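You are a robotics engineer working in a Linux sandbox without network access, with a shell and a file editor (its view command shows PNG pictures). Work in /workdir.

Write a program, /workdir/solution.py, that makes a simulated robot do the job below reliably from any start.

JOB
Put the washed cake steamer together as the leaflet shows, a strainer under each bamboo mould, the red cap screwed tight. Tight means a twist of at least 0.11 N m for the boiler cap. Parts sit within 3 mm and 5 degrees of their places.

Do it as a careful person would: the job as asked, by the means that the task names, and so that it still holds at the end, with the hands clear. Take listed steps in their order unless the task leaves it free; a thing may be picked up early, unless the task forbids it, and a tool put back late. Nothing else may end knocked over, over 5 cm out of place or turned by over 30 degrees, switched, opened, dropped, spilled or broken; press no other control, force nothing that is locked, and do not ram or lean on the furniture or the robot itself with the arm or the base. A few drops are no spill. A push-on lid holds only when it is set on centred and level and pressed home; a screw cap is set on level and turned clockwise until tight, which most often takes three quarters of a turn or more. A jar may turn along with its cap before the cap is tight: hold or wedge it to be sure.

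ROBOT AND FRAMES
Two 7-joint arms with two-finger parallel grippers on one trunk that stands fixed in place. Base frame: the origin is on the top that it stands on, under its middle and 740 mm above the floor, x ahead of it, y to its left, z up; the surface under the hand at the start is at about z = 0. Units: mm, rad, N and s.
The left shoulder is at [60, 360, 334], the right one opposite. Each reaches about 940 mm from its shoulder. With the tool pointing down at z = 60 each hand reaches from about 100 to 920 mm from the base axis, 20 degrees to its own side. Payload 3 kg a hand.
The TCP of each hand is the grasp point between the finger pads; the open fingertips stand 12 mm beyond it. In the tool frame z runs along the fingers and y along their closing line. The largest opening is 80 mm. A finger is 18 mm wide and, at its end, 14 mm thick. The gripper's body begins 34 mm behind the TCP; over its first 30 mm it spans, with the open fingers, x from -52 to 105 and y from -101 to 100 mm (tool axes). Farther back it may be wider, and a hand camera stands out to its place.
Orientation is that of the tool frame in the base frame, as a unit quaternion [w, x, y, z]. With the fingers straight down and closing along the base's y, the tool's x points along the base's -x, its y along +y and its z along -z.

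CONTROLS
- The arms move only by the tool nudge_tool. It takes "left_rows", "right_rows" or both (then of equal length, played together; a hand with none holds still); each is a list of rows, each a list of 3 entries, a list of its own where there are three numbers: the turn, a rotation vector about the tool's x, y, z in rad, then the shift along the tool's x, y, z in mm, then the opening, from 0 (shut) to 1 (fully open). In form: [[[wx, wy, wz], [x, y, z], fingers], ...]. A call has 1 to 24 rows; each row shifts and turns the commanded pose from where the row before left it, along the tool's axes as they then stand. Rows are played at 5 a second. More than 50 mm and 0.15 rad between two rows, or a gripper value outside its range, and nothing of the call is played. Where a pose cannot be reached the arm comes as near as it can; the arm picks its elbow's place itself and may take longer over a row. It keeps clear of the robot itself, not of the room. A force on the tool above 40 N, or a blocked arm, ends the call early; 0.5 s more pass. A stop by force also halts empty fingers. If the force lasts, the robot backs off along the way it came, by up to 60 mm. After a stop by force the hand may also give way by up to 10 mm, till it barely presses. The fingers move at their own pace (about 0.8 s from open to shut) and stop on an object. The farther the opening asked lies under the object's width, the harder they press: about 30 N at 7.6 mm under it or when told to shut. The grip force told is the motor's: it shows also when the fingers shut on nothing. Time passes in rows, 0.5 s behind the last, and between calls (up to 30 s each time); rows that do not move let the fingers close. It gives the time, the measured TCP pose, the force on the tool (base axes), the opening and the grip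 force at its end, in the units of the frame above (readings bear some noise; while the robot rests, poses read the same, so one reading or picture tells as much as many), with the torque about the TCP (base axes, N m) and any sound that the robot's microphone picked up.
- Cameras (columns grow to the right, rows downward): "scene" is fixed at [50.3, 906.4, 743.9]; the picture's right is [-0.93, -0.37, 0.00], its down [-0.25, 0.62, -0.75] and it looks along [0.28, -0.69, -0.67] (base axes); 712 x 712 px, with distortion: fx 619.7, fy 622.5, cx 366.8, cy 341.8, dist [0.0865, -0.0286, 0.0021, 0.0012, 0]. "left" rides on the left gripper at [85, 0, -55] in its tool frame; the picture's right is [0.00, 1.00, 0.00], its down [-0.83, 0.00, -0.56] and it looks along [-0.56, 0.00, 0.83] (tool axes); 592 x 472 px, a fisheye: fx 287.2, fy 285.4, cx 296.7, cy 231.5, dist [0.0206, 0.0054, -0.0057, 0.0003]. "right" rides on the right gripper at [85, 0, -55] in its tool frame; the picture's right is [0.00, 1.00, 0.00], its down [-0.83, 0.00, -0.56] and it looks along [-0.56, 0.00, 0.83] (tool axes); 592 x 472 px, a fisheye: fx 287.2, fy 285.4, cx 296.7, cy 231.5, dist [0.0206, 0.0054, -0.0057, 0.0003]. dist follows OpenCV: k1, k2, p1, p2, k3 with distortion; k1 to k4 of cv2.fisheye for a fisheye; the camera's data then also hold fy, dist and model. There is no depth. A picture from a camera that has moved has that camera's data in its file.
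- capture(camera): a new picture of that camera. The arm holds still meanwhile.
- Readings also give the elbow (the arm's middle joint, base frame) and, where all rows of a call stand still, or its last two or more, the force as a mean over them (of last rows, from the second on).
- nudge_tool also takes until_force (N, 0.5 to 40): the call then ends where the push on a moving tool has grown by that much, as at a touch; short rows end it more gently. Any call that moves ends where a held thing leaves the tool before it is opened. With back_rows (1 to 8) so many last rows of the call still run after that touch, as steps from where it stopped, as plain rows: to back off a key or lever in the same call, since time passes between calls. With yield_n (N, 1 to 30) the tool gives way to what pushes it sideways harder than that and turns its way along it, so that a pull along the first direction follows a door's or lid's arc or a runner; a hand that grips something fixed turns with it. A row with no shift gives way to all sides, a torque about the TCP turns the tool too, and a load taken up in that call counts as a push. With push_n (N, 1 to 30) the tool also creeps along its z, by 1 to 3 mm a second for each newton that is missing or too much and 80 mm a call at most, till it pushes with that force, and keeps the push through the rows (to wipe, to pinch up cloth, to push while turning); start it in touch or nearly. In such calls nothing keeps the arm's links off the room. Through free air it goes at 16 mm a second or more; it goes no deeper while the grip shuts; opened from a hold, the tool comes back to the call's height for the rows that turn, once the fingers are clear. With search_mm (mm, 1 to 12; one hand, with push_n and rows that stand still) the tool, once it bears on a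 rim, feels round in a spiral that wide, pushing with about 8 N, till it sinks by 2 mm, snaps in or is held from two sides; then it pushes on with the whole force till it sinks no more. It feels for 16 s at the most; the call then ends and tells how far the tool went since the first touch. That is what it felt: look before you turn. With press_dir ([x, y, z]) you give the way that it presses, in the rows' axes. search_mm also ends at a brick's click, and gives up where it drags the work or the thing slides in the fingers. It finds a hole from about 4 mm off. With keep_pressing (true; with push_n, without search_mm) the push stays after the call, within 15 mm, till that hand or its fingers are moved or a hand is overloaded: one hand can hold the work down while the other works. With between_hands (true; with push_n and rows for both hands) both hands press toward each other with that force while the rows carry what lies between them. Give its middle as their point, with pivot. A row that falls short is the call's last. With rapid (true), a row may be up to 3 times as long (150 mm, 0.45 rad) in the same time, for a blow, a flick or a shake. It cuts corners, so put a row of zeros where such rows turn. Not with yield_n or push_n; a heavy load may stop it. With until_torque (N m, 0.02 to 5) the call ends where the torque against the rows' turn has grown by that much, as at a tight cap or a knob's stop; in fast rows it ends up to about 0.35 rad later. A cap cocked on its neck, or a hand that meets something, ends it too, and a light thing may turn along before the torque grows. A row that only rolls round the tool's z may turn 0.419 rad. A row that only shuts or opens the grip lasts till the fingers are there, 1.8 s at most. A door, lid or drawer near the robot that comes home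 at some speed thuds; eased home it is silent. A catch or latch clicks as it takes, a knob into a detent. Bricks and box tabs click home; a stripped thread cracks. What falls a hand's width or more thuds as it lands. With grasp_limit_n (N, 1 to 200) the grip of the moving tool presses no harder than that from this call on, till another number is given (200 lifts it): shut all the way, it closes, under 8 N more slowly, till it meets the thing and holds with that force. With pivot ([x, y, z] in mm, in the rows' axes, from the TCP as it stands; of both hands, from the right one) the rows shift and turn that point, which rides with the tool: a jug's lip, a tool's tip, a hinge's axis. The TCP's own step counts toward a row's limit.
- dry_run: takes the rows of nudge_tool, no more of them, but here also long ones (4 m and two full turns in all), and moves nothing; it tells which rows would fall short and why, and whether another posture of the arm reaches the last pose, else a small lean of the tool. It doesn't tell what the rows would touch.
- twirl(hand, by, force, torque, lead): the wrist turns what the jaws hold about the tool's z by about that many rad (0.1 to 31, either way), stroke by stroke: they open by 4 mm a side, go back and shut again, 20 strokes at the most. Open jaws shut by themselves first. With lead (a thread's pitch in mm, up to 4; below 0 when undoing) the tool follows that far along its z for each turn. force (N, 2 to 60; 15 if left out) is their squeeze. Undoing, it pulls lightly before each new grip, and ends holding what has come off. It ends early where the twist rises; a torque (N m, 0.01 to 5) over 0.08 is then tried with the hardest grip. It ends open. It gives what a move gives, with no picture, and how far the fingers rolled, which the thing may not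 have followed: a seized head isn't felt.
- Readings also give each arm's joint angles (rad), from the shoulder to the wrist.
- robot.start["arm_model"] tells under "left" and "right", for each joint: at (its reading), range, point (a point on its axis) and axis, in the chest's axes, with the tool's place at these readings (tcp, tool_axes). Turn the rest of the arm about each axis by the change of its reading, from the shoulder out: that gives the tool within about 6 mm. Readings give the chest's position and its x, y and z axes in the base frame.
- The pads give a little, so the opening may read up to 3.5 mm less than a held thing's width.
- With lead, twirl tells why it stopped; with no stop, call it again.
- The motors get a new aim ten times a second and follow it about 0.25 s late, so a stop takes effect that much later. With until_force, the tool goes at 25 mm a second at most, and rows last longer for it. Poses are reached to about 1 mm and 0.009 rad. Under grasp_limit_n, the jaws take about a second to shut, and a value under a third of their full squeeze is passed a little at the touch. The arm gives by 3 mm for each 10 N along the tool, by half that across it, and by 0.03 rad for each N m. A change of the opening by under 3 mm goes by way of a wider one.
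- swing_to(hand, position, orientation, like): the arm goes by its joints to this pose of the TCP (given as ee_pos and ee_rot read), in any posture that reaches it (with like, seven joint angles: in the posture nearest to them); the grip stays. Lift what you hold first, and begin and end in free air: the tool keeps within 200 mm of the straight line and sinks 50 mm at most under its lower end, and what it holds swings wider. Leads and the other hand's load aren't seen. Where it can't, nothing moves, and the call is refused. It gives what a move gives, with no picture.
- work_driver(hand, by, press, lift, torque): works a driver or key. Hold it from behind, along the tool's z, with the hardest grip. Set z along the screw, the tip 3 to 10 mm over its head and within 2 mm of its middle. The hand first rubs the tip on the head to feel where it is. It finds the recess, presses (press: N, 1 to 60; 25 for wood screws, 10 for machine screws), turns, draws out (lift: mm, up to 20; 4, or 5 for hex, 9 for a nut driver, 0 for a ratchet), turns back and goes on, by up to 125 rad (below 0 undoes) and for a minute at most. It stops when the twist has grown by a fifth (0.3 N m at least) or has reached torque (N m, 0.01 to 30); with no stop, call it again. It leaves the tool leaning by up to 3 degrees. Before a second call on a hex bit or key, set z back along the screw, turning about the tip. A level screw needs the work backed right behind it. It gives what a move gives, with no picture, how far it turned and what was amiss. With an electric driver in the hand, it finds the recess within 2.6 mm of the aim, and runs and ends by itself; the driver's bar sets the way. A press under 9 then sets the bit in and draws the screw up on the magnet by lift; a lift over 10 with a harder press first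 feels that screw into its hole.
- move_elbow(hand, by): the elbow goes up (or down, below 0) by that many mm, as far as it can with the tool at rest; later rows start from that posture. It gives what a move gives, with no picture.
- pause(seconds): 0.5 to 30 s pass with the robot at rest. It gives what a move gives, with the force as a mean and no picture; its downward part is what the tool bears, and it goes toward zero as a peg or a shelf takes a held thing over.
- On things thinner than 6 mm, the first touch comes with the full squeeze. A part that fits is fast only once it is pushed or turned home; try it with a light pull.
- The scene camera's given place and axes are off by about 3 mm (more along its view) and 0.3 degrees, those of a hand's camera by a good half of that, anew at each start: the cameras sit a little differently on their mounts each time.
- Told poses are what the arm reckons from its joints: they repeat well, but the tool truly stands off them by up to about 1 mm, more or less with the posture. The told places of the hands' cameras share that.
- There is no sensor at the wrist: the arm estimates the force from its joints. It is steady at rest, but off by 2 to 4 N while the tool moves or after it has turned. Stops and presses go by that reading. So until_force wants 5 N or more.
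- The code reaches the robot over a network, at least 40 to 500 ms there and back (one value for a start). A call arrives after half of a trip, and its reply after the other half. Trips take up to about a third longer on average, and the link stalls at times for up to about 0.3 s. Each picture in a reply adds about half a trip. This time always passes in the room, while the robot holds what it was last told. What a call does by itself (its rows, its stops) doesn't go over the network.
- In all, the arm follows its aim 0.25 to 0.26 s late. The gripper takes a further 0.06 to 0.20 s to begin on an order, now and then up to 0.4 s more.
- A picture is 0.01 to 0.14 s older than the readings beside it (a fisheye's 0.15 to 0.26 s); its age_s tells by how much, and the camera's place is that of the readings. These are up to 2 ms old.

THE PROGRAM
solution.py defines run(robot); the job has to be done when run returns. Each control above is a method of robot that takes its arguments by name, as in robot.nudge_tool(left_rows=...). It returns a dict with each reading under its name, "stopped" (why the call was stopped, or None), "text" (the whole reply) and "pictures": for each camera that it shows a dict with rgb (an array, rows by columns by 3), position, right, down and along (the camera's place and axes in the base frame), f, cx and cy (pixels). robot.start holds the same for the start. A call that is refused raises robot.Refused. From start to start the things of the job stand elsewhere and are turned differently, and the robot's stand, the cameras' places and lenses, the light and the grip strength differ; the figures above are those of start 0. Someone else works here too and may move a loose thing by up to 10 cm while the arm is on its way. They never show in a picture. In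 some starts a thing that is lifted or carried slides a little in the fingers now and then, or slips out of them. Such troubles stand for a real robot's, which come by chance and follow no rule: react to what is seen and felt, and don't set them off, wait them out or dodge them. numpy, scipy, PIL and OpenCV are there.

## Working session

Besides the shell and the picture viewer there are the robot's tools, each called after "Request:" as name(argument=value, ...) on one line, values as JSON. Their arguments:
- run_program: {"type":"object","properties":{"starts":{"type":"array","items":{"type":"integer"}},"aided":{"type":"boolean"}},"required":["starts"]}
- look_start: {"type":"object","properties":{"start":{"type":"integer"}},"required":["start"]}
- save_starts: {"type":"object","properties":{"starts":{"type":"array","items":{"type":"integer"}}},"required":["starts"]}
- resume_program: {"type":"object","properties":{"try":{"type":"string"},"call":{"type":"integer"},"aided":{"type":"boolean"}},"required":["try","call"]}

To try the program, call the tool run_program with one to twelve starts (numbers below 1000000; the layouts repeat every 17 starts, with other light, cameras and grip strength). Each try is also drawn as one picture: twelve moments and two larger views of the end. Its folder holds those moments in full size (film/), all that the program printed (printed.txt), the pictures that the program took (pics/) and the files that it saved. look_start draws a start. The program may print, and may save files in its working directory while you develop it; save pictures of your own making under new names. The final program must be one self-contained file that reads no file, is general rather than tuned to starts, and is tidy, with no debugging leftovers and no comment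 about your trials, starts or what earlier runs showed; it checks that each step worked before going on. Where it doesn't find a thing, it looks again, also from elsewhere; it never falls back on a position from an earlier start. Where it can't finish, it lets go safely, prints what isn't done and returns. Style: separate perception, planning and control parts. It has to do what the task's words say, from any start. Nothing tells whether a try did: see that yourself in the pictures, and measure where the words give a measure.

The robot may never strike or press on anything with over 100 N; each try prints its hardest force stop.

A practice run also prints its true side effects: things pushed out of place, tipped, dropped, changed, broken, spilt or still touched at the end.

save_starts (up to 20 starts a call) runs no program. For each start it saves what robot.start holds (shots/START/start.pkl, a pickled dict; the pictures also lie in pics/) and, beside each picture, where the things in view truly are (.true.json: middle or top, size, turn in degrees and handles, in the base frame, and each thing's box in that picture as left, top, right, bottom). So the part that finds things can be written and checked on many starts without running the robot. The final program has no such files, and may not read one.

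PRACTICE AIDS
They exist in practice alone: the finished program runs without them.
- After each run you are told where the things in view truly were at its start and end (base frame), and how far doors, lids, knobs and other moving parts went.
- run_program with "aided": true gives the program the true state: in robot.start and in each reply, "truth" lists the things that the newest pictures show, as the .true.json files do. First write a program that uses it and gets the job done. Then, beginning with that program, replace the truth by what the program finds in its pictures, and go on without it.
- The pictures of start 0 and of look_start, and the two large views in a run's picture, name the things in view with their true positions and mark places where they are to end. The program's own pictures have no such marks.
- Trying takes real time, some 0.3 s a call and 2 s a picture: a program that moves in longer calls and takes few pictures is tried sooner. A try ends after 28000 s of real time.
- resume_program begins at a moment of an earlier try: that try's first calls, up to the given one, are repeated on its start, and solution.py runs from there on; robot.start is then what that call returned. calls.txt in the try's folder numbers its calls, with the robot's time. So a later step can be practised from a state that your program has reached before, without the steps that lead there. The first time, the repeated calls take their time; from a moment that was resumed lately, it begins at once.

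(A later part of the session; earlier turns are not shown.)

```bash
cd /workdir && sed -n 230,445p src/25_plan.py; cat build.py
```

```text
    """Each pose shifted along its direction by the least of the distances that frees the tool; nan if none does."""
    freed = np.full_like(poses, np.nan)
    for distance in distances:
        waiting = np.flatnonzero(np.isnan(freed[:, 0, 0]) & np.isfinite(poses[:, 0, 0]))
        if len(waiting):
            tried = shifted(poses, distance * directions)[waiting]
            free = space.room_of_tool(tried) > 1
            freed[waiting[free]] = tried[free]
    return freed


def away_from_posts(arm, poses):
    """The level shifts that bring tool poses to an easy distance from the stand and the arms' feet."""
    posts, easy = np.array([arm.shoulder, arm.shoulder * [1, -1, 1], np.zeros(3)]), np.array([235.0, 235.0, 170.0])
    outward = (poses[:, None, :3, 3] - posts) * [1, 1, 0]
    return (unit(outward) * np.maximum(easy - np.linalg.norm(outward, axis=2), 0)[..., None]).sum(1)


def ways_in(hover, travel, targets, aside, seating):
    """The three poses of the approaches to tool poses, and the numbers of the targets that they belong to.

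    Beside a post the last leg may slant, in the plane between the fingers. The first pose lies away from the posts,
    and by aside away from the camera's side.
    """
    ahead = unit(np.cross(targets[:, :3, 1], -UP) * [1, 1, 0])
    outward = (away_from_posts(hover.arm, targets) * ahead).sum(1)
    slanting = np.flatnonzero((np.abs(outward) > 35) & (not seating))
    slants = UP + np.sign(outward[slanting, None]) * ahead[slanting]
    for rise in (10, 22, 36) if len(slanting) else ():
        slants[hover.room_of_tool(shifted(targets[slanting], rise * np.nan_to_num(slants))) < -10] = np.nan
    slanting, slants = slanting[np.isfinite(slants[:, 0])], slants[np.isfinite(slants[:, 0])]
    number = np.append(np.arange(len(targets)), slanting)
    above = first_free(hover, targets[number], np.vstack([np.tile(UP, (len(targets), 1)), slants]),
                       (60 if seating else 45) + np.array([0, 20, 45, 70, 100, 140]))
    first = shifted(above, away_from_posts(hover.arm, above) - aside * ahead[number])
    first = first_free(travel, first, UP, (0, 20, 40, 60, 85, 120))
    found = np.isfinite(first[:, 0, 0])
    return np.stack([first, above, targets[number]], 1)[found], number[found]


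def approaches(work, hover, travel, targets, aside=0.0):
    """The best approaches to each of some tool poses."""
    arm = work.arm
    tool_room = work.room_of_tool(targets) if len(targets) else np.zeros(0)
    choice = np.flatnonzero(tool_room > 0)
    corners, number = ways_in(hover, travel, targets[choice], aside, work.margins is SEATING)
    choice = choice[number]
    if not len(choice):
        return []
    number, q = arm.postures(corners[:, 2], 48)
    number, q = number[arm.slack(q) > JOINT_SLACK], q[arm.slack(q) > JOINT_SLACK]
    if not len(q):
        return []
    room = np.minimum(tool_room[choice[number]], work.room_of_arm(arm.frames(q)))
    order = np.argsort(awkwardness(arm, q) + tightness(room))
    order = order[room[order] > 0]
    if not len(order):
        return []
    best = np.concatenate([order[number[order] == index][:16:3] for index in np.unique(number)])
    choice, corners, q, room = choice[number[best]], corners[number[best]], q[best], room[best]
    steps = [corners[:, k] + share * (corners[:, k - 1] - corners[:, k]) for k in (2, 1) for share in (0.25, 0.5, 0.75, 1)]
    path, short = arm.track(q, steps)
    room = np.minimum(room, work.room(path[:, :4].reshape(-1, 7)).reshape(len(q), -1).min(1))
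    path = np.concatenate([q[:, None], path], 1)
    bustle = np.abs(np.diff(path, axis=1)).sum(1).max(1)
    good = np.flatnonzero((room > 0) & (short < 1) & (arm.slack(path).min(1) > JOINT_SLACK) & (bustle < 1.5))
    for space, index in ((travel, 8), (hover, 7), (hover, 6), (hover, 5)):
        good = good[space.room(path[good, index]) > 0] if len(good) else good
    slant = np.linalg.norm(unit(corners[:, 1, :3, 3] - corners[:, 2, :3, 3])[:, :2], axis=1)
    cost = tightness(room) + awkwardness(arm, path).max(1) + bustle + 0.4 * slant
    return [Approach(arm.side, path[k, -1], corners[k], cost[k], choice[k]) for k in good]


def grasps_for(kind):
    """Tool poses in an upright thing's frame, with a cost: leaning, off-centre and shallow grips are second best."""
    if kind is PLATE:
        styles = itertools.product((0, 10, -10, 20, 30), [0], [0])
    else:
        styles = itertools.product((0, 8, -8, 16, -16, -23, -29, 24, 32, 39, 46, 51), (0, -5, 5), (0, 4))
    grasps = [(pose([ahead, 0, kind.grip + higher], downward(0, np.radians(pitch))),
               max(0.035 * pitch, -0.05 * pitch) + 0.14 * abs(ahead) + 0.15 * higher) for pitch, ahead, higher in styles]
    return sorted(grasps, key=lambda grasp: grasp[1])


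def spun(frame, grasp, angles):
    """The grasp on a thing at that frame, turned about the thing's axis by each of the angles."""
    return frame @ np.array(spins(np.degrees(angles), grasp))


class Planner:
    """Chooses arms, grasps and ways in the scene as it is known."""

    def __init__(self, scene, arms):
        self.scene, self.arms = scene, arms
        self.rng = np.random.default_rng(0)
        self.rest = {side: self.resting_posture(arm) for side, arm in arms.items()}

    @staticmethod
    def resting_posture(arm):
        """Upright over the arm's own foot, where it is least in the other one's way."""
        _, postures = arm.postures(pose(arm.shoulder + [320, 0, 266], downward(0, 0.5))[None], 200)
        return postures[np.argmin(np.abs(postures[:, [0, 2]]).sum(1))]

    def space(self, side, width, margins, thing=None, grasp=None, other_posture=None):
        """The space of one arm beside the other at rest. A thing with a grasp is carried; one without is worked on."""
        other = self.arms[OTHER[side]]
        other_bulk = bulk(other, self.rest[other.side] if other_posture is None else other_posture)
        load = None if grasp is None else load_balls(thing.kind, grasp)
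        no_load_in = []
        if load is not None and thing.kind is CAP:
            no_load_in = [Solid(self.scene.boiler, (95, BOILER_HALF[1] - 5), 0, 2000, (-45, 0))]
        return Space(self.arms[side], solids_in(self.scene, thing), other_bulk, width, margins, load, no_load_in)

    def spaces(self, side, margins, thing, grasp):
        """The spaces for the three legs of an approach to where a thing is gripped or set down."""
        width = opening_for(thing.kind)
        return (self.space(side, width, margins, thing), self.space(side, width, HOVER, thing, grasp),
                self.space(side, width, TRAVEL, thing, grasp))

    def places(self, side, thing, grasp, seat, angles, stance=np.eye(4)):
        """Approaches that bring a thing, held by that grasp, to a stance on its seat, turned by any of the angles."""
        aside = 0 if thing.kind is PLATE else 25 + 45 * max(grasp[2, 0], 0)
        return approaches(*self.spaces(side, SEATING, thing, grasp), spun(seat, stance @ grasp, angles), aside)

    def pick(self, thing, seat, postures, avoid=()):
        """The best approach to grip a thing such that the same arm can then set it on the seat; None if none."""
        width, best, best_cost = opening_for(thing.kind), None, np.inf
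        work = {side: self.space(side, width, WORK, thing) for side in self.arms}
        least_rest = 0.9
        for (grasp, style_cost), side in itertools.product(grasps_for(thing.kind), self.arms):
            if style_cost + tightness(Space.AMPLE) + least_rest > best_cost:
                break
            targets = spun(thing.pose, grasp, YAWS)
            room = work[side].room_of_tool(targets)
            worth = np.flatnonzero((room > 0) & (style_cost + tightness(room) + least_rest < best_cost))
            picks = len(worth) and approaches(*self.spaces(side, WORK, thing, grasp), targets[worth]) or []
            picks = [way for way in picks if style_cost + way.cost < best_cost
                     and not any(side == s and effort(way.posture, q) < 0.4 for s, q in avoid)]
            places = picks and self.places(side, thing, grasp, seat, YAWS if thing.kind is PLATE else YAWS[::2])
            if not places:
                continue
            starts, ends = (np.array([way.posture for way in ways]) for ways in (picks, places))
            onward = 0.2 * effort(starts[:, None], ends[None]) + 0.4 * np.array([way.cost for way in places])
            if thing.kind is PLATE:
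                mismatch = YAWS[[worth[way.choice] for way in picks], None] - YAWS[[way.choice for way in places]]
                onward[np.abs(wrap(mismatch, np.pi)) > 0.01] = np.inf
            cost = style_cost + np.array([way.cost for way in picks]) + 0.12 * effort(starts, postures[side])
            cost += onward.min(1) - 0.4
            if cost.min() < best_cost:
                best, best_cost = picks[cost.argmin()], cost.min()
        return best

    def place(self, side, thing, grasp, seat, posture, stance):
        """Approaches that set a held thing on its seat, the best first."""
        ways = self.places(side, thing, grasp, seat, np.array([0, np.pi]) if thing.kind is PLATE else YAWS, stance)
        return sorted(ways, key=lambda way: way.cost + 0.3 * effort(way.posture, posture))

    def hindrance(self, thing, seat, postures):
        """A loose neighbour without which the thing could be gripped, or None."""
        everything = self.scene.things
        distance = {other: np.linalg.norm(other.pose[:2, 3] - thing.pose[:2, 3]) for other in everything
                    if other is not thing and not other.fitted and other.kind is not PLATE}
        try:
            for other in sorted(distance, key=distance.get)[:3]:
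                self.scene.things = [each for each in everything if each is not other]
                if distance[other] < 250 and self.pick(thing, seat, postures):
                    return other
        finally:
            self.scene.things = everything
        return None

    def free_spot(self, thing, away_from=None):
        """Where a small thing can stand with room all round, in easy reach."""
        x, y = np.meshgrid(np.arange(250, 480, 10.0), np.arange(-520, 521, 10.0))
        points = np.column_stack([x.ravel(), y.ravel(), np.full(x.size, 10.0)])
        room = np.full(len(points), 110.0)
        for solid in solids_in(self.scene, thing):
            room = np.minimum(room, solid.distance(points) * (2.2 if solid.half[-1] < TRAY_RIM else 1))
        if away_from is not None:
            room = np.minimum(room, 0.5 * np.linalg.norm(points[:, :2] - away_from.pose[:2, 3], axis=1))
        on_tray = np.array([self.scene.ground(point) for point in points]) > 0
        worth = room + 30 * on_tray - 0.15 * np.abs(points[:, 0] - 390) - 0.05 * np.abs(points[:, 1] - thing.pose[1, 3])
        spot = points[worth.argmax()]
        return pose([spot[0], spot[1], self.scene.ground(spot)])

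    def screwing(self, cap, postures):
        """The best approach to the cap from straight above."""
        grasp = pose([0, 0, CAP.grip], downward(0))
        targets = spun(pose(cap.pose[:3, 3]), grasp, YAWS)
        ways = [way for side in self.arms for way in approaches(*self.spaces(side, SEATING, cap, grasp), targets)]
        return min(ways, default=None, key=lambda way: way.cost + 0.3 * effort(way.posture, postures[way.side]))

    def lookouts(self, point, height, postures, sides=("left", "right"), yaws=YAWS[::4]):
        """Arms and postures that hold a camera over a point, looking down; the best first."""
        found = []
        for side in sides:
            arm, space = self.arms[side], self.space(side, 80, TRAVEL)
            tools = np.array([pose(np.append(point[:2], height), downward(yaw, pitch)) @ pose(-HAND_CAMERA)
                              for yaw in yaws for pitch in (0.6, 0.3)])
            number, q = arm.postures(tools, 48)
            if len(q):
                room = space.room(q)
                cost = (awkwardness(arm, q) + tightness(room) + 0.3 * effort(q, postures[side]) + 0.7 * (number % 2)
                        + np.where((room > 0) & (arm.slack(q) > 0.08), 0, np.inf))
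                found += [(cost[k], side, q[k]) for k in np.argsort(cost)[:20:5] if np.isfinite(cost[k])]
        return [(side, q) for _, side, q in sorted(found, key=lambda entry: entry[0])]

    def can_follow(self, side, posture, poses, width, thing, margins=WORK):
        """Whether the arm gets straight through these poses with nearly all of its margins left."""
        arm = self.arms[side]
        corners = [arm.tool_pose(posture), *poses]
        path, short = arm.track(posture, [step for a, b in zip(corners, corners[1:]) for step in between(a, b, 5)])
        return short < 1.5 and self.space(side, width, margins, thing).room(path).min() > -1.5
import sys,glob,os
def source(extra=()):
    return ''.join(open(f).read() for f in sorted(glob.glob('/workdir/src/[0-9]*.py'))+list(extra))
def load(extra=()):
    import types
    m=types.ModuleType('sol'); sys.modules['sol']=m
    open('/tmp/sol_dev.py','w').write(source(extra))
    exec(compile(source(extra),'/tmp/sol_dev.py','exec'),m.__dict__); return m
if __name__=='__main__':
    open('/workdir/solution.py','w').write(source(['/workdir/dev/'+e+'.py' for e in sys.argv[1:]]))
```

Request:
run_program(starts=[51,52,53,54], aided=true)

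```text
start 51: the program ran to its end; ended at 3177 s after 701 calls; force stops 0; side effects: none; picture: runs/014_start51/film.png
truly, at the start (base frame, mm): nozzle plate middle [415.0, 401.0, 27.0], turned -165.0 degrees; bamboo mould middle [486.0, -223.0, 42.0], turned -77.0 degrees; steam strainer middle [195.0, 354.0, 14.0], turned 100.0 degrees; bamboo mould middle [348.0, -402.0, 42.0], turned 15.0 degrees; steam strainer middle [222.0, 593.0, 10.0], turned 109.0 degrees; bamboo mould middle [273.0, -397.0, 42.0], turned -90.0 degrees; steam strainer middle [363.0, 208.0, 14.0], turned 1.0 degrees; bamboo mould middle [246.0, -196.0, 42.0], turned -17.0 degrees; boiler cap middle [178.0, -85.0, 9.0], turned -12.0 degrees; steamer leaflet middle [653.0, 35.0, 133.0], turned -94.0 degrees; mould tray middle [355.0, -295.0, 7.0], turned -90.0 degrees; steamer boiler middle [335.0, 25.0, 57.0], turned -90.0 degrees
truly, at the end (base frame, mm): nozzle plate middle [415.0, 401.0, 27.0], turned -165.0 degrees; steam strainer middle [54.0, 96.0, 10.0], turned 54.0 degrees; bamboo mould middle [486.0, -223.0, 42.0], turned -77.0 degrees; steam strainer middle [195.0, 354.0, 14.0], turned 100.0 degrees; bamboo mould middle [348.0, -402.0, 42.0], turned 15.0 degrees; steam strainer middle [222.0, 593.0, 10.0], turned 109.0 degrees; bamboo mould middle [273.0, -397.0, 42.0], turned -90.0 degrees; steam strainer middle [363.0, 208.0, 14.0], turned 1.0 degrees; bamboo mould middle [246.0, -196.0, 42.0], turned -17.0 degrees; boiler cap middle [178.0, -85.0, 9.0], turned -12.0 degrees
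#19 Trouble: the boiler, the leaflet and the trays are not all to be seen
#81 Trouble: the boiler, the leaflet and the trays are not all to be seen
#141 Trouble: the boiler, the leaflet and the trays are not all to be seen
#205 Trouble: the boiler, the leaflet and the trays are not all to be seen
#272 Trouble: the boiler, the leaflet and the trays are not all to be seen
#339 Trouble: the boiler, the leaflet and the trays are not all to be seen
#400 Trouble: the boiler, the leaflet and the trays are not all to be seen
#470 Trouble: the boiler, the leaflet and the trays are not all to be seen
#540 Trouble: the boiler, the leaflet and the trays are not all to be seen
#561 Trouble: the right arm was stopped: stopped (right hand): the arm was blocked (forearm on something outside); the commanded pose is now the measured one
#629 Trouble: the boiler, the leaflet and the trays are not all to be seen
#696 Trouble: the boiler, the leaflet and the trays are not all to be seen
#698 Not done: cap not fitted, nozzle plate not fitted, strainer not fitted, strainer not fitted, strainer not fitted, strainer not fitted, mould not fitted, mould not fitted, mould not fitted, mould not fitted, cap not tight
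cpu 2187 s

start 52: the program ran to its end; ended at 2819 s after 677 calls; force stops 0; side effects: none; picture: runs/014_start52/film.png
truly, at the start (base frame, mm): nozzle plate middle [406.0, 365.0, 26.0], turned -72.0 degrees; steam strainer middle [205.0, 404.0, 14.0], turned 12.0 degrees; bamboo mould middle [242.0, -303.0, 42.0], turned 94.0 degrees; steam strainer middle [166.0, 125.0, 10.0], turned -118.0 degrees; bamboo mould middle [389.0, -435.0, 42.0], turned -59.0 degrees; steam strainer middle [139.0, 21.0, 10.0], turned -145.0 degrees; bamboo mould middle [489.0, 72.0, 38.0], turned 61.0 degrees; steam strainer middle [491.0, 137.0, 10.0], turned -175.0 degrees; bamboo mould middle [305.0, -414.0, 42.0], turned -7.0 degrees; boiler cap middle [485.0, -55.0, 9.0], turned -59.0 degrees; steamer leaflet middle [670.0, 46.0, 133.0], turned -87.0 degrees; steamer boiler middle [335.0, 25.0, 57.0], turned -90.0 degrees; mould tray middle [348.0, -306.0, 7.0], turned -89.0 degrees
truly, at the end (base frame, mm): nozzle plate middle [406.0, 365.0, 26.0], turned -72.0 degrees; steam strainer middle [205.0, 404.0, 14.0], turned 12.0 degrees; bamboo mould middle [242.0, -303.0, 42.0], turned 94.0 degrees; steam strainer middle [166.0, 125.0, 10.0], turned -118.0 degrees; bamboo mould middle [389.0, -435.0, 42.0], turned -59.0 degrees; steam strainer middle [139.0, 21.0, 10.0], turned -145.0 degrees; bamboo mould middle [489.0, 72.0, 38.0], turned 61.0 degrees; steam strainer middle [491.0, 137.0, 10.0], turned -175.0 degrees; bamboo mould middle [305.0, -414.0, 42.0], turned -7.0 degrees; boiler cap middle [485.0, -55.0, 9.0], turned -59.0 degrees
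#20 Trouble: the boiler, the leaflet and the trays are not all to be seen
#92 Trouble: the boiler, the leaflet and the trays are not all to be seen
#162 Trouble: the boiler, the leaflet and the trays are not all to be seen
#230 Trouble: the boiler, the leaflet and the trays are not all to be seen
#300 Trouble: the boiler, the leaflet and the trays are not all to be seen
#369 Trouble: the boiler, the leaflet and the trays are not all to be seen
#439 Trouble: the boiler, the leaflet and the trays are not all to be seen
#505 Trouble: the boiler, the leaflet and the trays are not all to be seen
#538 Trouble: the right arm was stopped: stopped (right hand): the arm was blocked (forearm on something outside); the commanded pose is now the measured one
#603 Trouble: the boiler, the leaflet and the trays are not all to be seen
#664 Trouble: the boiler, the leaflet and the trays are not all to be seen
#674 Trouble: the right arm was stopped: stopped (right hand): the arm was blocked; the commanded pose is now the measured one
#675 Not done: cap not fitted, nozzle plate not fitted, strainer not fitted, strainer not fitted, strainer not fitted, strainer not fitted, mould not fitted, mould not fitted, mould not fitted, mould not fitted, cap not tight
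cpu 2027 s

start 53: the program ran to its end; ended at 892 s after 411 calls; force stops 0; side effects: none; picture: runs/014_start53/film.png
truly, at the start (base frame, mm): nozzle plate middle [409.0, 249.0, 26.0], turned 177.0 degrees; steam strainer middle [228.0, 209.0, 14.0], turned 93.0 degrees; bamboo mould middle [447.0, -533.0, 42.0], turned -18.0 degrees; steam strainer middle [113.0, 232.0, 10.0], turned -72.0 degrees; bamboo mould middle [385.0, -438.0, 42.0], turned -86.0 degrees; steam strainer middle [149.0, -24.0, 10.0], turned 64.0 degrees; bamboo mould middle [144.0, -100.0, 38.0], turned -13.0 degrees; steam strainer middle [154.0, 35.0, 10.0], turned 48.0 degrees; bamboo mould middle [238.0, -417.0, 42.0], turned -134.0 degrees; boiler cap middle [201.0, -175.0, 9.0], turned -175.0 degrees; mould tray middle [339.0, -406.0, 7.0], turned -87.0 degrees; steamer leaflet middle [670.0, -87.0, 133.0], turned -91.0 degrees; steamer boiler middle [335.0, -75.0, 57.0], turned -90.0 degrees; nozzle tray middle [355.0, 245.0, 7.0], turned -90.0 degrees
truly, at the end (base frame, mm): nozzle plate middle [334.0, -40.0, 109.0], turned -90.0 degrees; bamboo mould middle [292.0, 18.0, 138.0], turned 177.0 degrees; steam strainer middle [375.0, -99.0, 110.0], turned -27.0 degrees; bamboo mould middle [375.0, 18.0, 138.0], turned -94.0 degrees; steam strainer middle [291.0, -98.0, 110.0], turned 109.0 degrees; bamboo mould middle [374.0, -100.0, 138.0], turned 131.0 degrees; bamboo mould middle [291.0, -97.0, 138.0], turned -82.0 degrees; boiler cap middle [333.0, -175.0, 111.0], turned -156.0 degrees
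#292 Trouble: the seat for the mould is not where it was
#356 Trouble: the seat for the mould is not where it was
#411 The steamer is put together.
cpu 214 s

start 54: the program ran to its end; ended at 3218 s after 749 calls; force stops 0; side effects: none; picture: runs/014_start54/film.png
truly, at the start (base frame, mm): nozzle plate middle [348.0, 392.0, 26.0], turned 173.0 degrees; steam strainer middle [180.0, 117.0, 10.0], turned -149.0 degrees; bamboo mould middle [346.0, -200.0, 42.0], turned 138.0 degrees; steam strainer middle [268.0, 285.0, 14.0], turned -92.0 degrees; bamboo mould middle [493.0, -387.0, 42.0], turned 100.0 degrees; steam strainer middle [450.0, 228.0, 14.0], turned 77.0 degrees; bamboo mould middle [169.0, -43.0, 38.0], turned 74.0 degrees; steam strainer middle [280.0, 560.0, 10.0], turned 38.0 degrees; bamboo mould middle [303.0, -345.0, 42.0], turned 111.0 degrees; boiler cap middle [407.0, -422.0, 13.0], turned -96.0 degrees; steamer leaflet middle [645.0, 72.0, 133.0], turned -89.0 degrees; mould tray middle [355.0, -295.0, 7.0], turned -90.0 degrees; steamer boiler middle [335.0, 25.0, 57.0], turned -90.0 degrees
truly, at the end (base frame, mm): nozzle plate middle [348.0, 392.0, 26.0], turned 173.0 degrees; steam strainer middle [180.0, 117.0, 10.0], turned -149.0 degrees; bamboo mould middle [346.0, -200.0, 42.0], turned 138.0 degrees; steam strainer middle [268.0, 285.0, 14.0], turned -92.0 degrees; bamboo mould middle [493.0, -387.0, 42.0], turned 100.0 degrees; steam strainer middle [450.0, 228.0, 14.0], turned 77.0 degrees; bamboo mould middle [169.0, -43.0, 38.0], turned 74.0 degrees; steam strainer middle [280.0, 560.0, 10.0], turned 38.0 degrees; bamboo mould middle [303.0, -345.0, 42.0], turned 111.0 degrees; boiler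 cap middle [407.0, -422.0, 13.0], turned -96.0 degrees
#17 Trouble: the boiler, the leaflet and the trays are not all to be seen
#84 Trouble: the boiler, the leaflet and the trays are not all to be seen
#150 Trouble: the boiler, the leaflet and the trays are not all to be seen
#216 Trouble: the boiler, the leaflet and the trays are not all to be seen
#285 Trouble: the boiler, the leaflet and the trays are not all to be seen
#352 Trouble: the boiler, the leaflet and the trays are not all to be seen
#415 Trouble: the boiler, the leaflet and the trays are not all to be seen
#485 Trouble: the boiler, the leaflet and the trays are not all to be seen
#552 Trouble: the boiler, the leaflet and the trays are not all to be seen
#619 Trouble: the boiler, the leaflet and the trays are not all to be seen
#684 Trouble: the boiler, the leaflet and the trays are not all to be seen
#744 Trouble: the boiler, the leaflet and the trays are not all to be seen
#746 Not done: cap not fitted, nozzle plate not fitted, strainer not fitted, strainer not fitted, strainer not fitted, strainer not fitted, mould not fitted, mould not fitted, mould not fitted, mould not fitted, cap not tight
cpu 2317 s
```

```bash
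cd /workdir && head -40 runs/014_start51/trace.txt | cut -c1-260; echo; head -30 runs/014_start54/trace.txt | cut -c1-260
```

```text
  #1 t2 work/survey/move nudge l 5 rows  [618.7, 46.6, 372.9] w79.9 F[1.2, 0.5, -0.8] 
  #2 t4 work/survey/move nudge r 5 rows  [410.5, -424.2, 411.0] w79.9 F[0.3, -0.3, -1.3] 
  #3 t6 go/rest/travel swing r dq0.012 [379.4, -359.7, 600.2] w79.9 F[0.4, 0.0, -2.1] 
  #4 t7 shots_over/go/travel swing l dq0.001 [618.4, 46.8, 413.2] w79.9 F[-1.4, 1.3, 1.0] 
  #5 t10 shots_over/go/travel swing l dq0.031 [601.1, 64.0, 607.0] w79.9 F[-0.3, 0.8, 1.2] 
  #6 t12 shots_over/go/travel swing l dq0.037 [555.0, 417.8, 571.1] w79.9 F[0.8, 0.2, -0.8] 
  #7 t14 shots_over/go/travel swing l dq0.002 [309.5, 598.9, 456.7] w79.9 F[0.6, 1.8, -3.0] 
  #8 t16 shots_over/go/travel swing l dq0.017 [310.1, 599.2, 266.8] w79.9 F[-0.8, 2.0, -2.0] 
  #9 t0 work/survey/shots_over captu l  
  #10 t18 shots_over/go/travel swing l dq0.015 [336.0, 416.4, 258.8] w79.9 F[-0.4, 2.0, 0.6] 
  #11 t20 shots_over/go/travel swing l dq0.030 [310.0, 300.6, 266.3] w79.9 F[2.1, 1.8, 5.9] 
  #12 t0 work/survey/shots_over captu l  
  #13 t22 shots_over/go/travel swing l dq0.016 [309.8, 80.4, 266.0] w79.9 F[1.3, -0.1, 4.2] 
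  #14 t0 work/survey/shots_over captu l  
  #15 t25 go/rest/travel swing l dq0.024 [379.6, 360.3, 599.9] w79.9 F[2.5, 1.4, 2.3] 
  #16 t27 shots_over/go/travel swing r dq0.064 [310.2, -61.0, 266.5] w79.9 F[1.6, -2.6, -1.1] 
  #17 t0 work/survey/shots_over captu r  
  #18 t30 shots_over/go/travel swing r dq0.011 [309.4, -261.0, 266.8] w79.9 F[0.2, -0.8, -2.6] 
  #19 t0 work/survey/shots_over captu r  
      calibrate pads_shape [-1.7 -1.4  0.6] yaw -0.0 moved [-1.7 -1.4  0.6] e0.84 c0.84 v1.00 s0.84
      calibrate pads_shape [-0.3 -1.7 -1.7] yaw 0.0 moved [-0.3 -1.7 -1.7] e0.85 c0.85 v1.00 s0.85
      survey open_boiler_shape [335.1  25.   -1.6] yaw -90.2 moved [ 1.1  1.  -1.6] e0.75 c0.80 v0.87 s0.77
      survey leaflet_shape [555.1  40.    0. ] yaw -3.0 moved [0. 0. 0.] e0.00 c0.00 v0.00 s0.00
      calibrate pads_shape [-1.7 -1.4  0.6] yaw -0.0 moved [-1.7 -1.4  0.6] e0.84 c0.84 v1.00 s0.84
      calibrate pads_shape [-0.3 -1.7 -1.7] yaw 0.0 moved [-0.3 -1.7 -1.7] e0.85 c0.85 v1.00 s0.85
      survey open_boiler_shape [335.1  25.   -1.6] yaw -90.2 moved [ 1.1  1.  -1.6] e0.75 c0.80 v0.87 s0.77
      survey leaflet_shape [555.1  40.    0. ] yaw -3.0 moved [0. 0. 0.] e0.00 c0.00 v0.00 s0.00
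      calibrate pads_shape [-1.7 -1.4  0.6] yaw -0.0 moved [-1.7 -1.4  0.6] e0.84 c0.84 v1.00 s0.84
      calibrate pads_shape [-0.3 -1.7 -1.7] yaw 0.0 moved [-0.3 -1.7 -1.7] e0.85 c0.85 v1.00 s0.85
      survey open_boiler_shape [335.1  25.   -1.6] yaw -90.2 moved [ 1.1  1.  -1.6] e0.75 c0.80 v0.87 s0.77
      survey leaflet_shape [555.1  40.    0. ] yaw -3.0 moved [0. 0. 0.] e0.00 c0.00 v0.00 s0.00
>>> Trouble: the boiler, the leaflet and the trays are not all to be seen
  #20 t61 shots_over/go/travel swing r dq0.005 [225.9, -175.5, 211.7] w79.9 F[0.9, -2.6, -1.6] 
  #21 t63 shots_over/go/travel swing r dq0.012 [295.7, 25.1, 273.5] w79.9 F[1.8, -3.3, -0.8] 
  #22 t0 search/views_over/shots_over captu r  
      strangers mould [ 245.6 -197.5    0.8] lean 0.5 moved [-1.2 -1.   0.8] e0.89 c0.94 v1.00 s0.91 err [-0.4 -1.8 -3.7] (true tilt 0)
      strangers cap [180.7 -83.7   0.5] lean 0.1 moved [-4.2 -3.2  0.5] e0.86 c0.96 v1.00 s0.90 err [2.7 1.3 0.5] (true tilt 0)
      strangers cap [276.6 176.9   0.2] lean 0.0 moved [-0.3  1.4  0.2] e0.60 c0.60 v0.14 s0.45 err [ 98.6 262.    0.2] (true tilt 0)
      strangers cap [253.2 -40.6  -0.3] lean 0.2 moved [ 4.4 -0.1 -0.3] e0.61 c0.61 v0.14 s0.45 err [75.2 44.4 -0.3] (true tilt 0)
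      strangers cap [ 254.7 -130.4    0. ] lean 0.0 moved [-0.2  0.   0. ] e0.56 c0.56 v0.32 s0.51 err [ 76.7 -45.4   0. ] (true tilt 0)

  #1 t2 work/survey/move nudge l 5 rows  [565.7, 84.7, 433.4] w79.9 F[1.0, -0.9, -0.2] 
  #2 t3 work/survey/move nudge r 5 rows  [416.8, -396.9, 340.1] w79.9 F[-1.7, 0.6, -0.5] 
  #3 t6 go/rest/travel swing r dq0.006 [379.6, -359.9, 600.1] w79.9 F[-0.7, 1.6, 0.8] 
  #4 t8 shots_over/go/travel swing l dq0.067 [534.3, 111.0, 628.8] w79.9 F[1.4, -0.5, -2.0] 
  #5 t10 shots_over/go/travel swing l dq0.035 [309.5, 599.1, 396.5] w79.9 F[1.3, -2.9, 0.9] 
  #6 t11 shots_over/go/travel swing l dq0.043 [309.6, 599.1, 266.5] w79.9 F[0.1, -3.7, 3.7] 
  #7 t0 work/survey/shots_over captu l  
  #8 t13 shots_over/go/travel swing l dq0.005 [336.7, 416.9, 259.0] w79.9 F[0.0, -1.0, -0.6] 
  #9 t15 shots_over/go/travel swing l dq0.025 [309.5, 300.6, 266.2] w79.9 F[0.0, 0.2, -3.7] 
  #10 t0 work/survey/shots_over captu l  
  #11 t17 shots_over/go/travel swing l dq0.009 [309.6, 80.4, 266.1] w79.9 F[0.2, 0.4, -3.5] 
  #12 t0 work/survey/shots_over captu l  
  #13 t19 go/rest/travel swing l dq0.016 [379.5, 360.2, 599.7] w79.9 F[0.3, -2.9, -2.0] 
  #14 t21 shots_over/go/travel swing r dq0.029 [309.9, -61.1, 267.0] w79.9 F[-0.4, 1.2, -4.6] 
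  #15 t0 work/survey/shots_over captu r  
  #16 t23 shots_over/go/travel swing r dq0.012 [309.8, -261.1, 266.6] w79.9 F[-1.0, 2.0, -3.4] 
  #17 t0 work/survey/shots_over captu r  
      calibrate pads_shape [-0.3  0.3 -1.4] yaw -0.0 moved [-0.3  0.3 -1.4] e0.68 c0.68 v1.00 s0.68
      calibrate pads_shape [1.6 0.7 1.4] yaw -0.0 moved [1.6 0.7 1.4] e0.83 c0.83 v1.00 s0.83
      survey open_boiler_shape [334.9  25.6  -0.2] yaw -90.0 moved [ 2.9 -0.4 -0.2] e0.76 c0.89 v0.95 s0.81
      survey leaflet_shape [552.9  70.    0. ] yaw 0.0 moved [0. 0. 0.] e0.00 c0.00 v0.00 s0.00
      calibrate pads_shape [-0.3  0.3 -1.4] yaw -0.0 moved [-0.3  0.3 -1.4] e0.68 c0.68 v1.00 s0.68
      calibrate pads_shape [1.6 0.7 1.4] yaw -0.0 moved [1.6 0.7 1.4] e0.83 c0.83 v1.00 s0.83
      survey open_boiler_shape [334.9  25.6  -0.2] yaw -90.0 moved [ 2.9 -0.4 -0.2] e0.76 c0.89 v0.95 s0.81
      survey leaflet_shape [552.9  70.    0. ] yaw 0.0 moved [0. 0. 0.] e0.00 c0.00 v0.00 s0.00
      calibrate pads_shape [-0.3  0.3 -1.4] yaw -0.0 moved [-0.3  0.3 -1.4] e0.68 c0.68 v1.00 s0.68
      calibrate pads_shape [1.6 0.7 1.4] yaw -0.0 moved [1.6 0.7 1.4] e0.83 c0.83 v1.00 s0.83
      survey open_boiler_shape [334.9  25.6  -0.2] yaw -90.0 moved [ 2.9 -0.4 -0.2] e0.76 c0.89 v0.95 s0.81
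      survey leaflet_shape [552.9  70.    0. ] yaw 0.0 moved [0. 0. 0.] e0.00 c0.00 v0.00 s0.00
>>> Trouble: the boiler, the leaflet and the trays are not all to be seen
```

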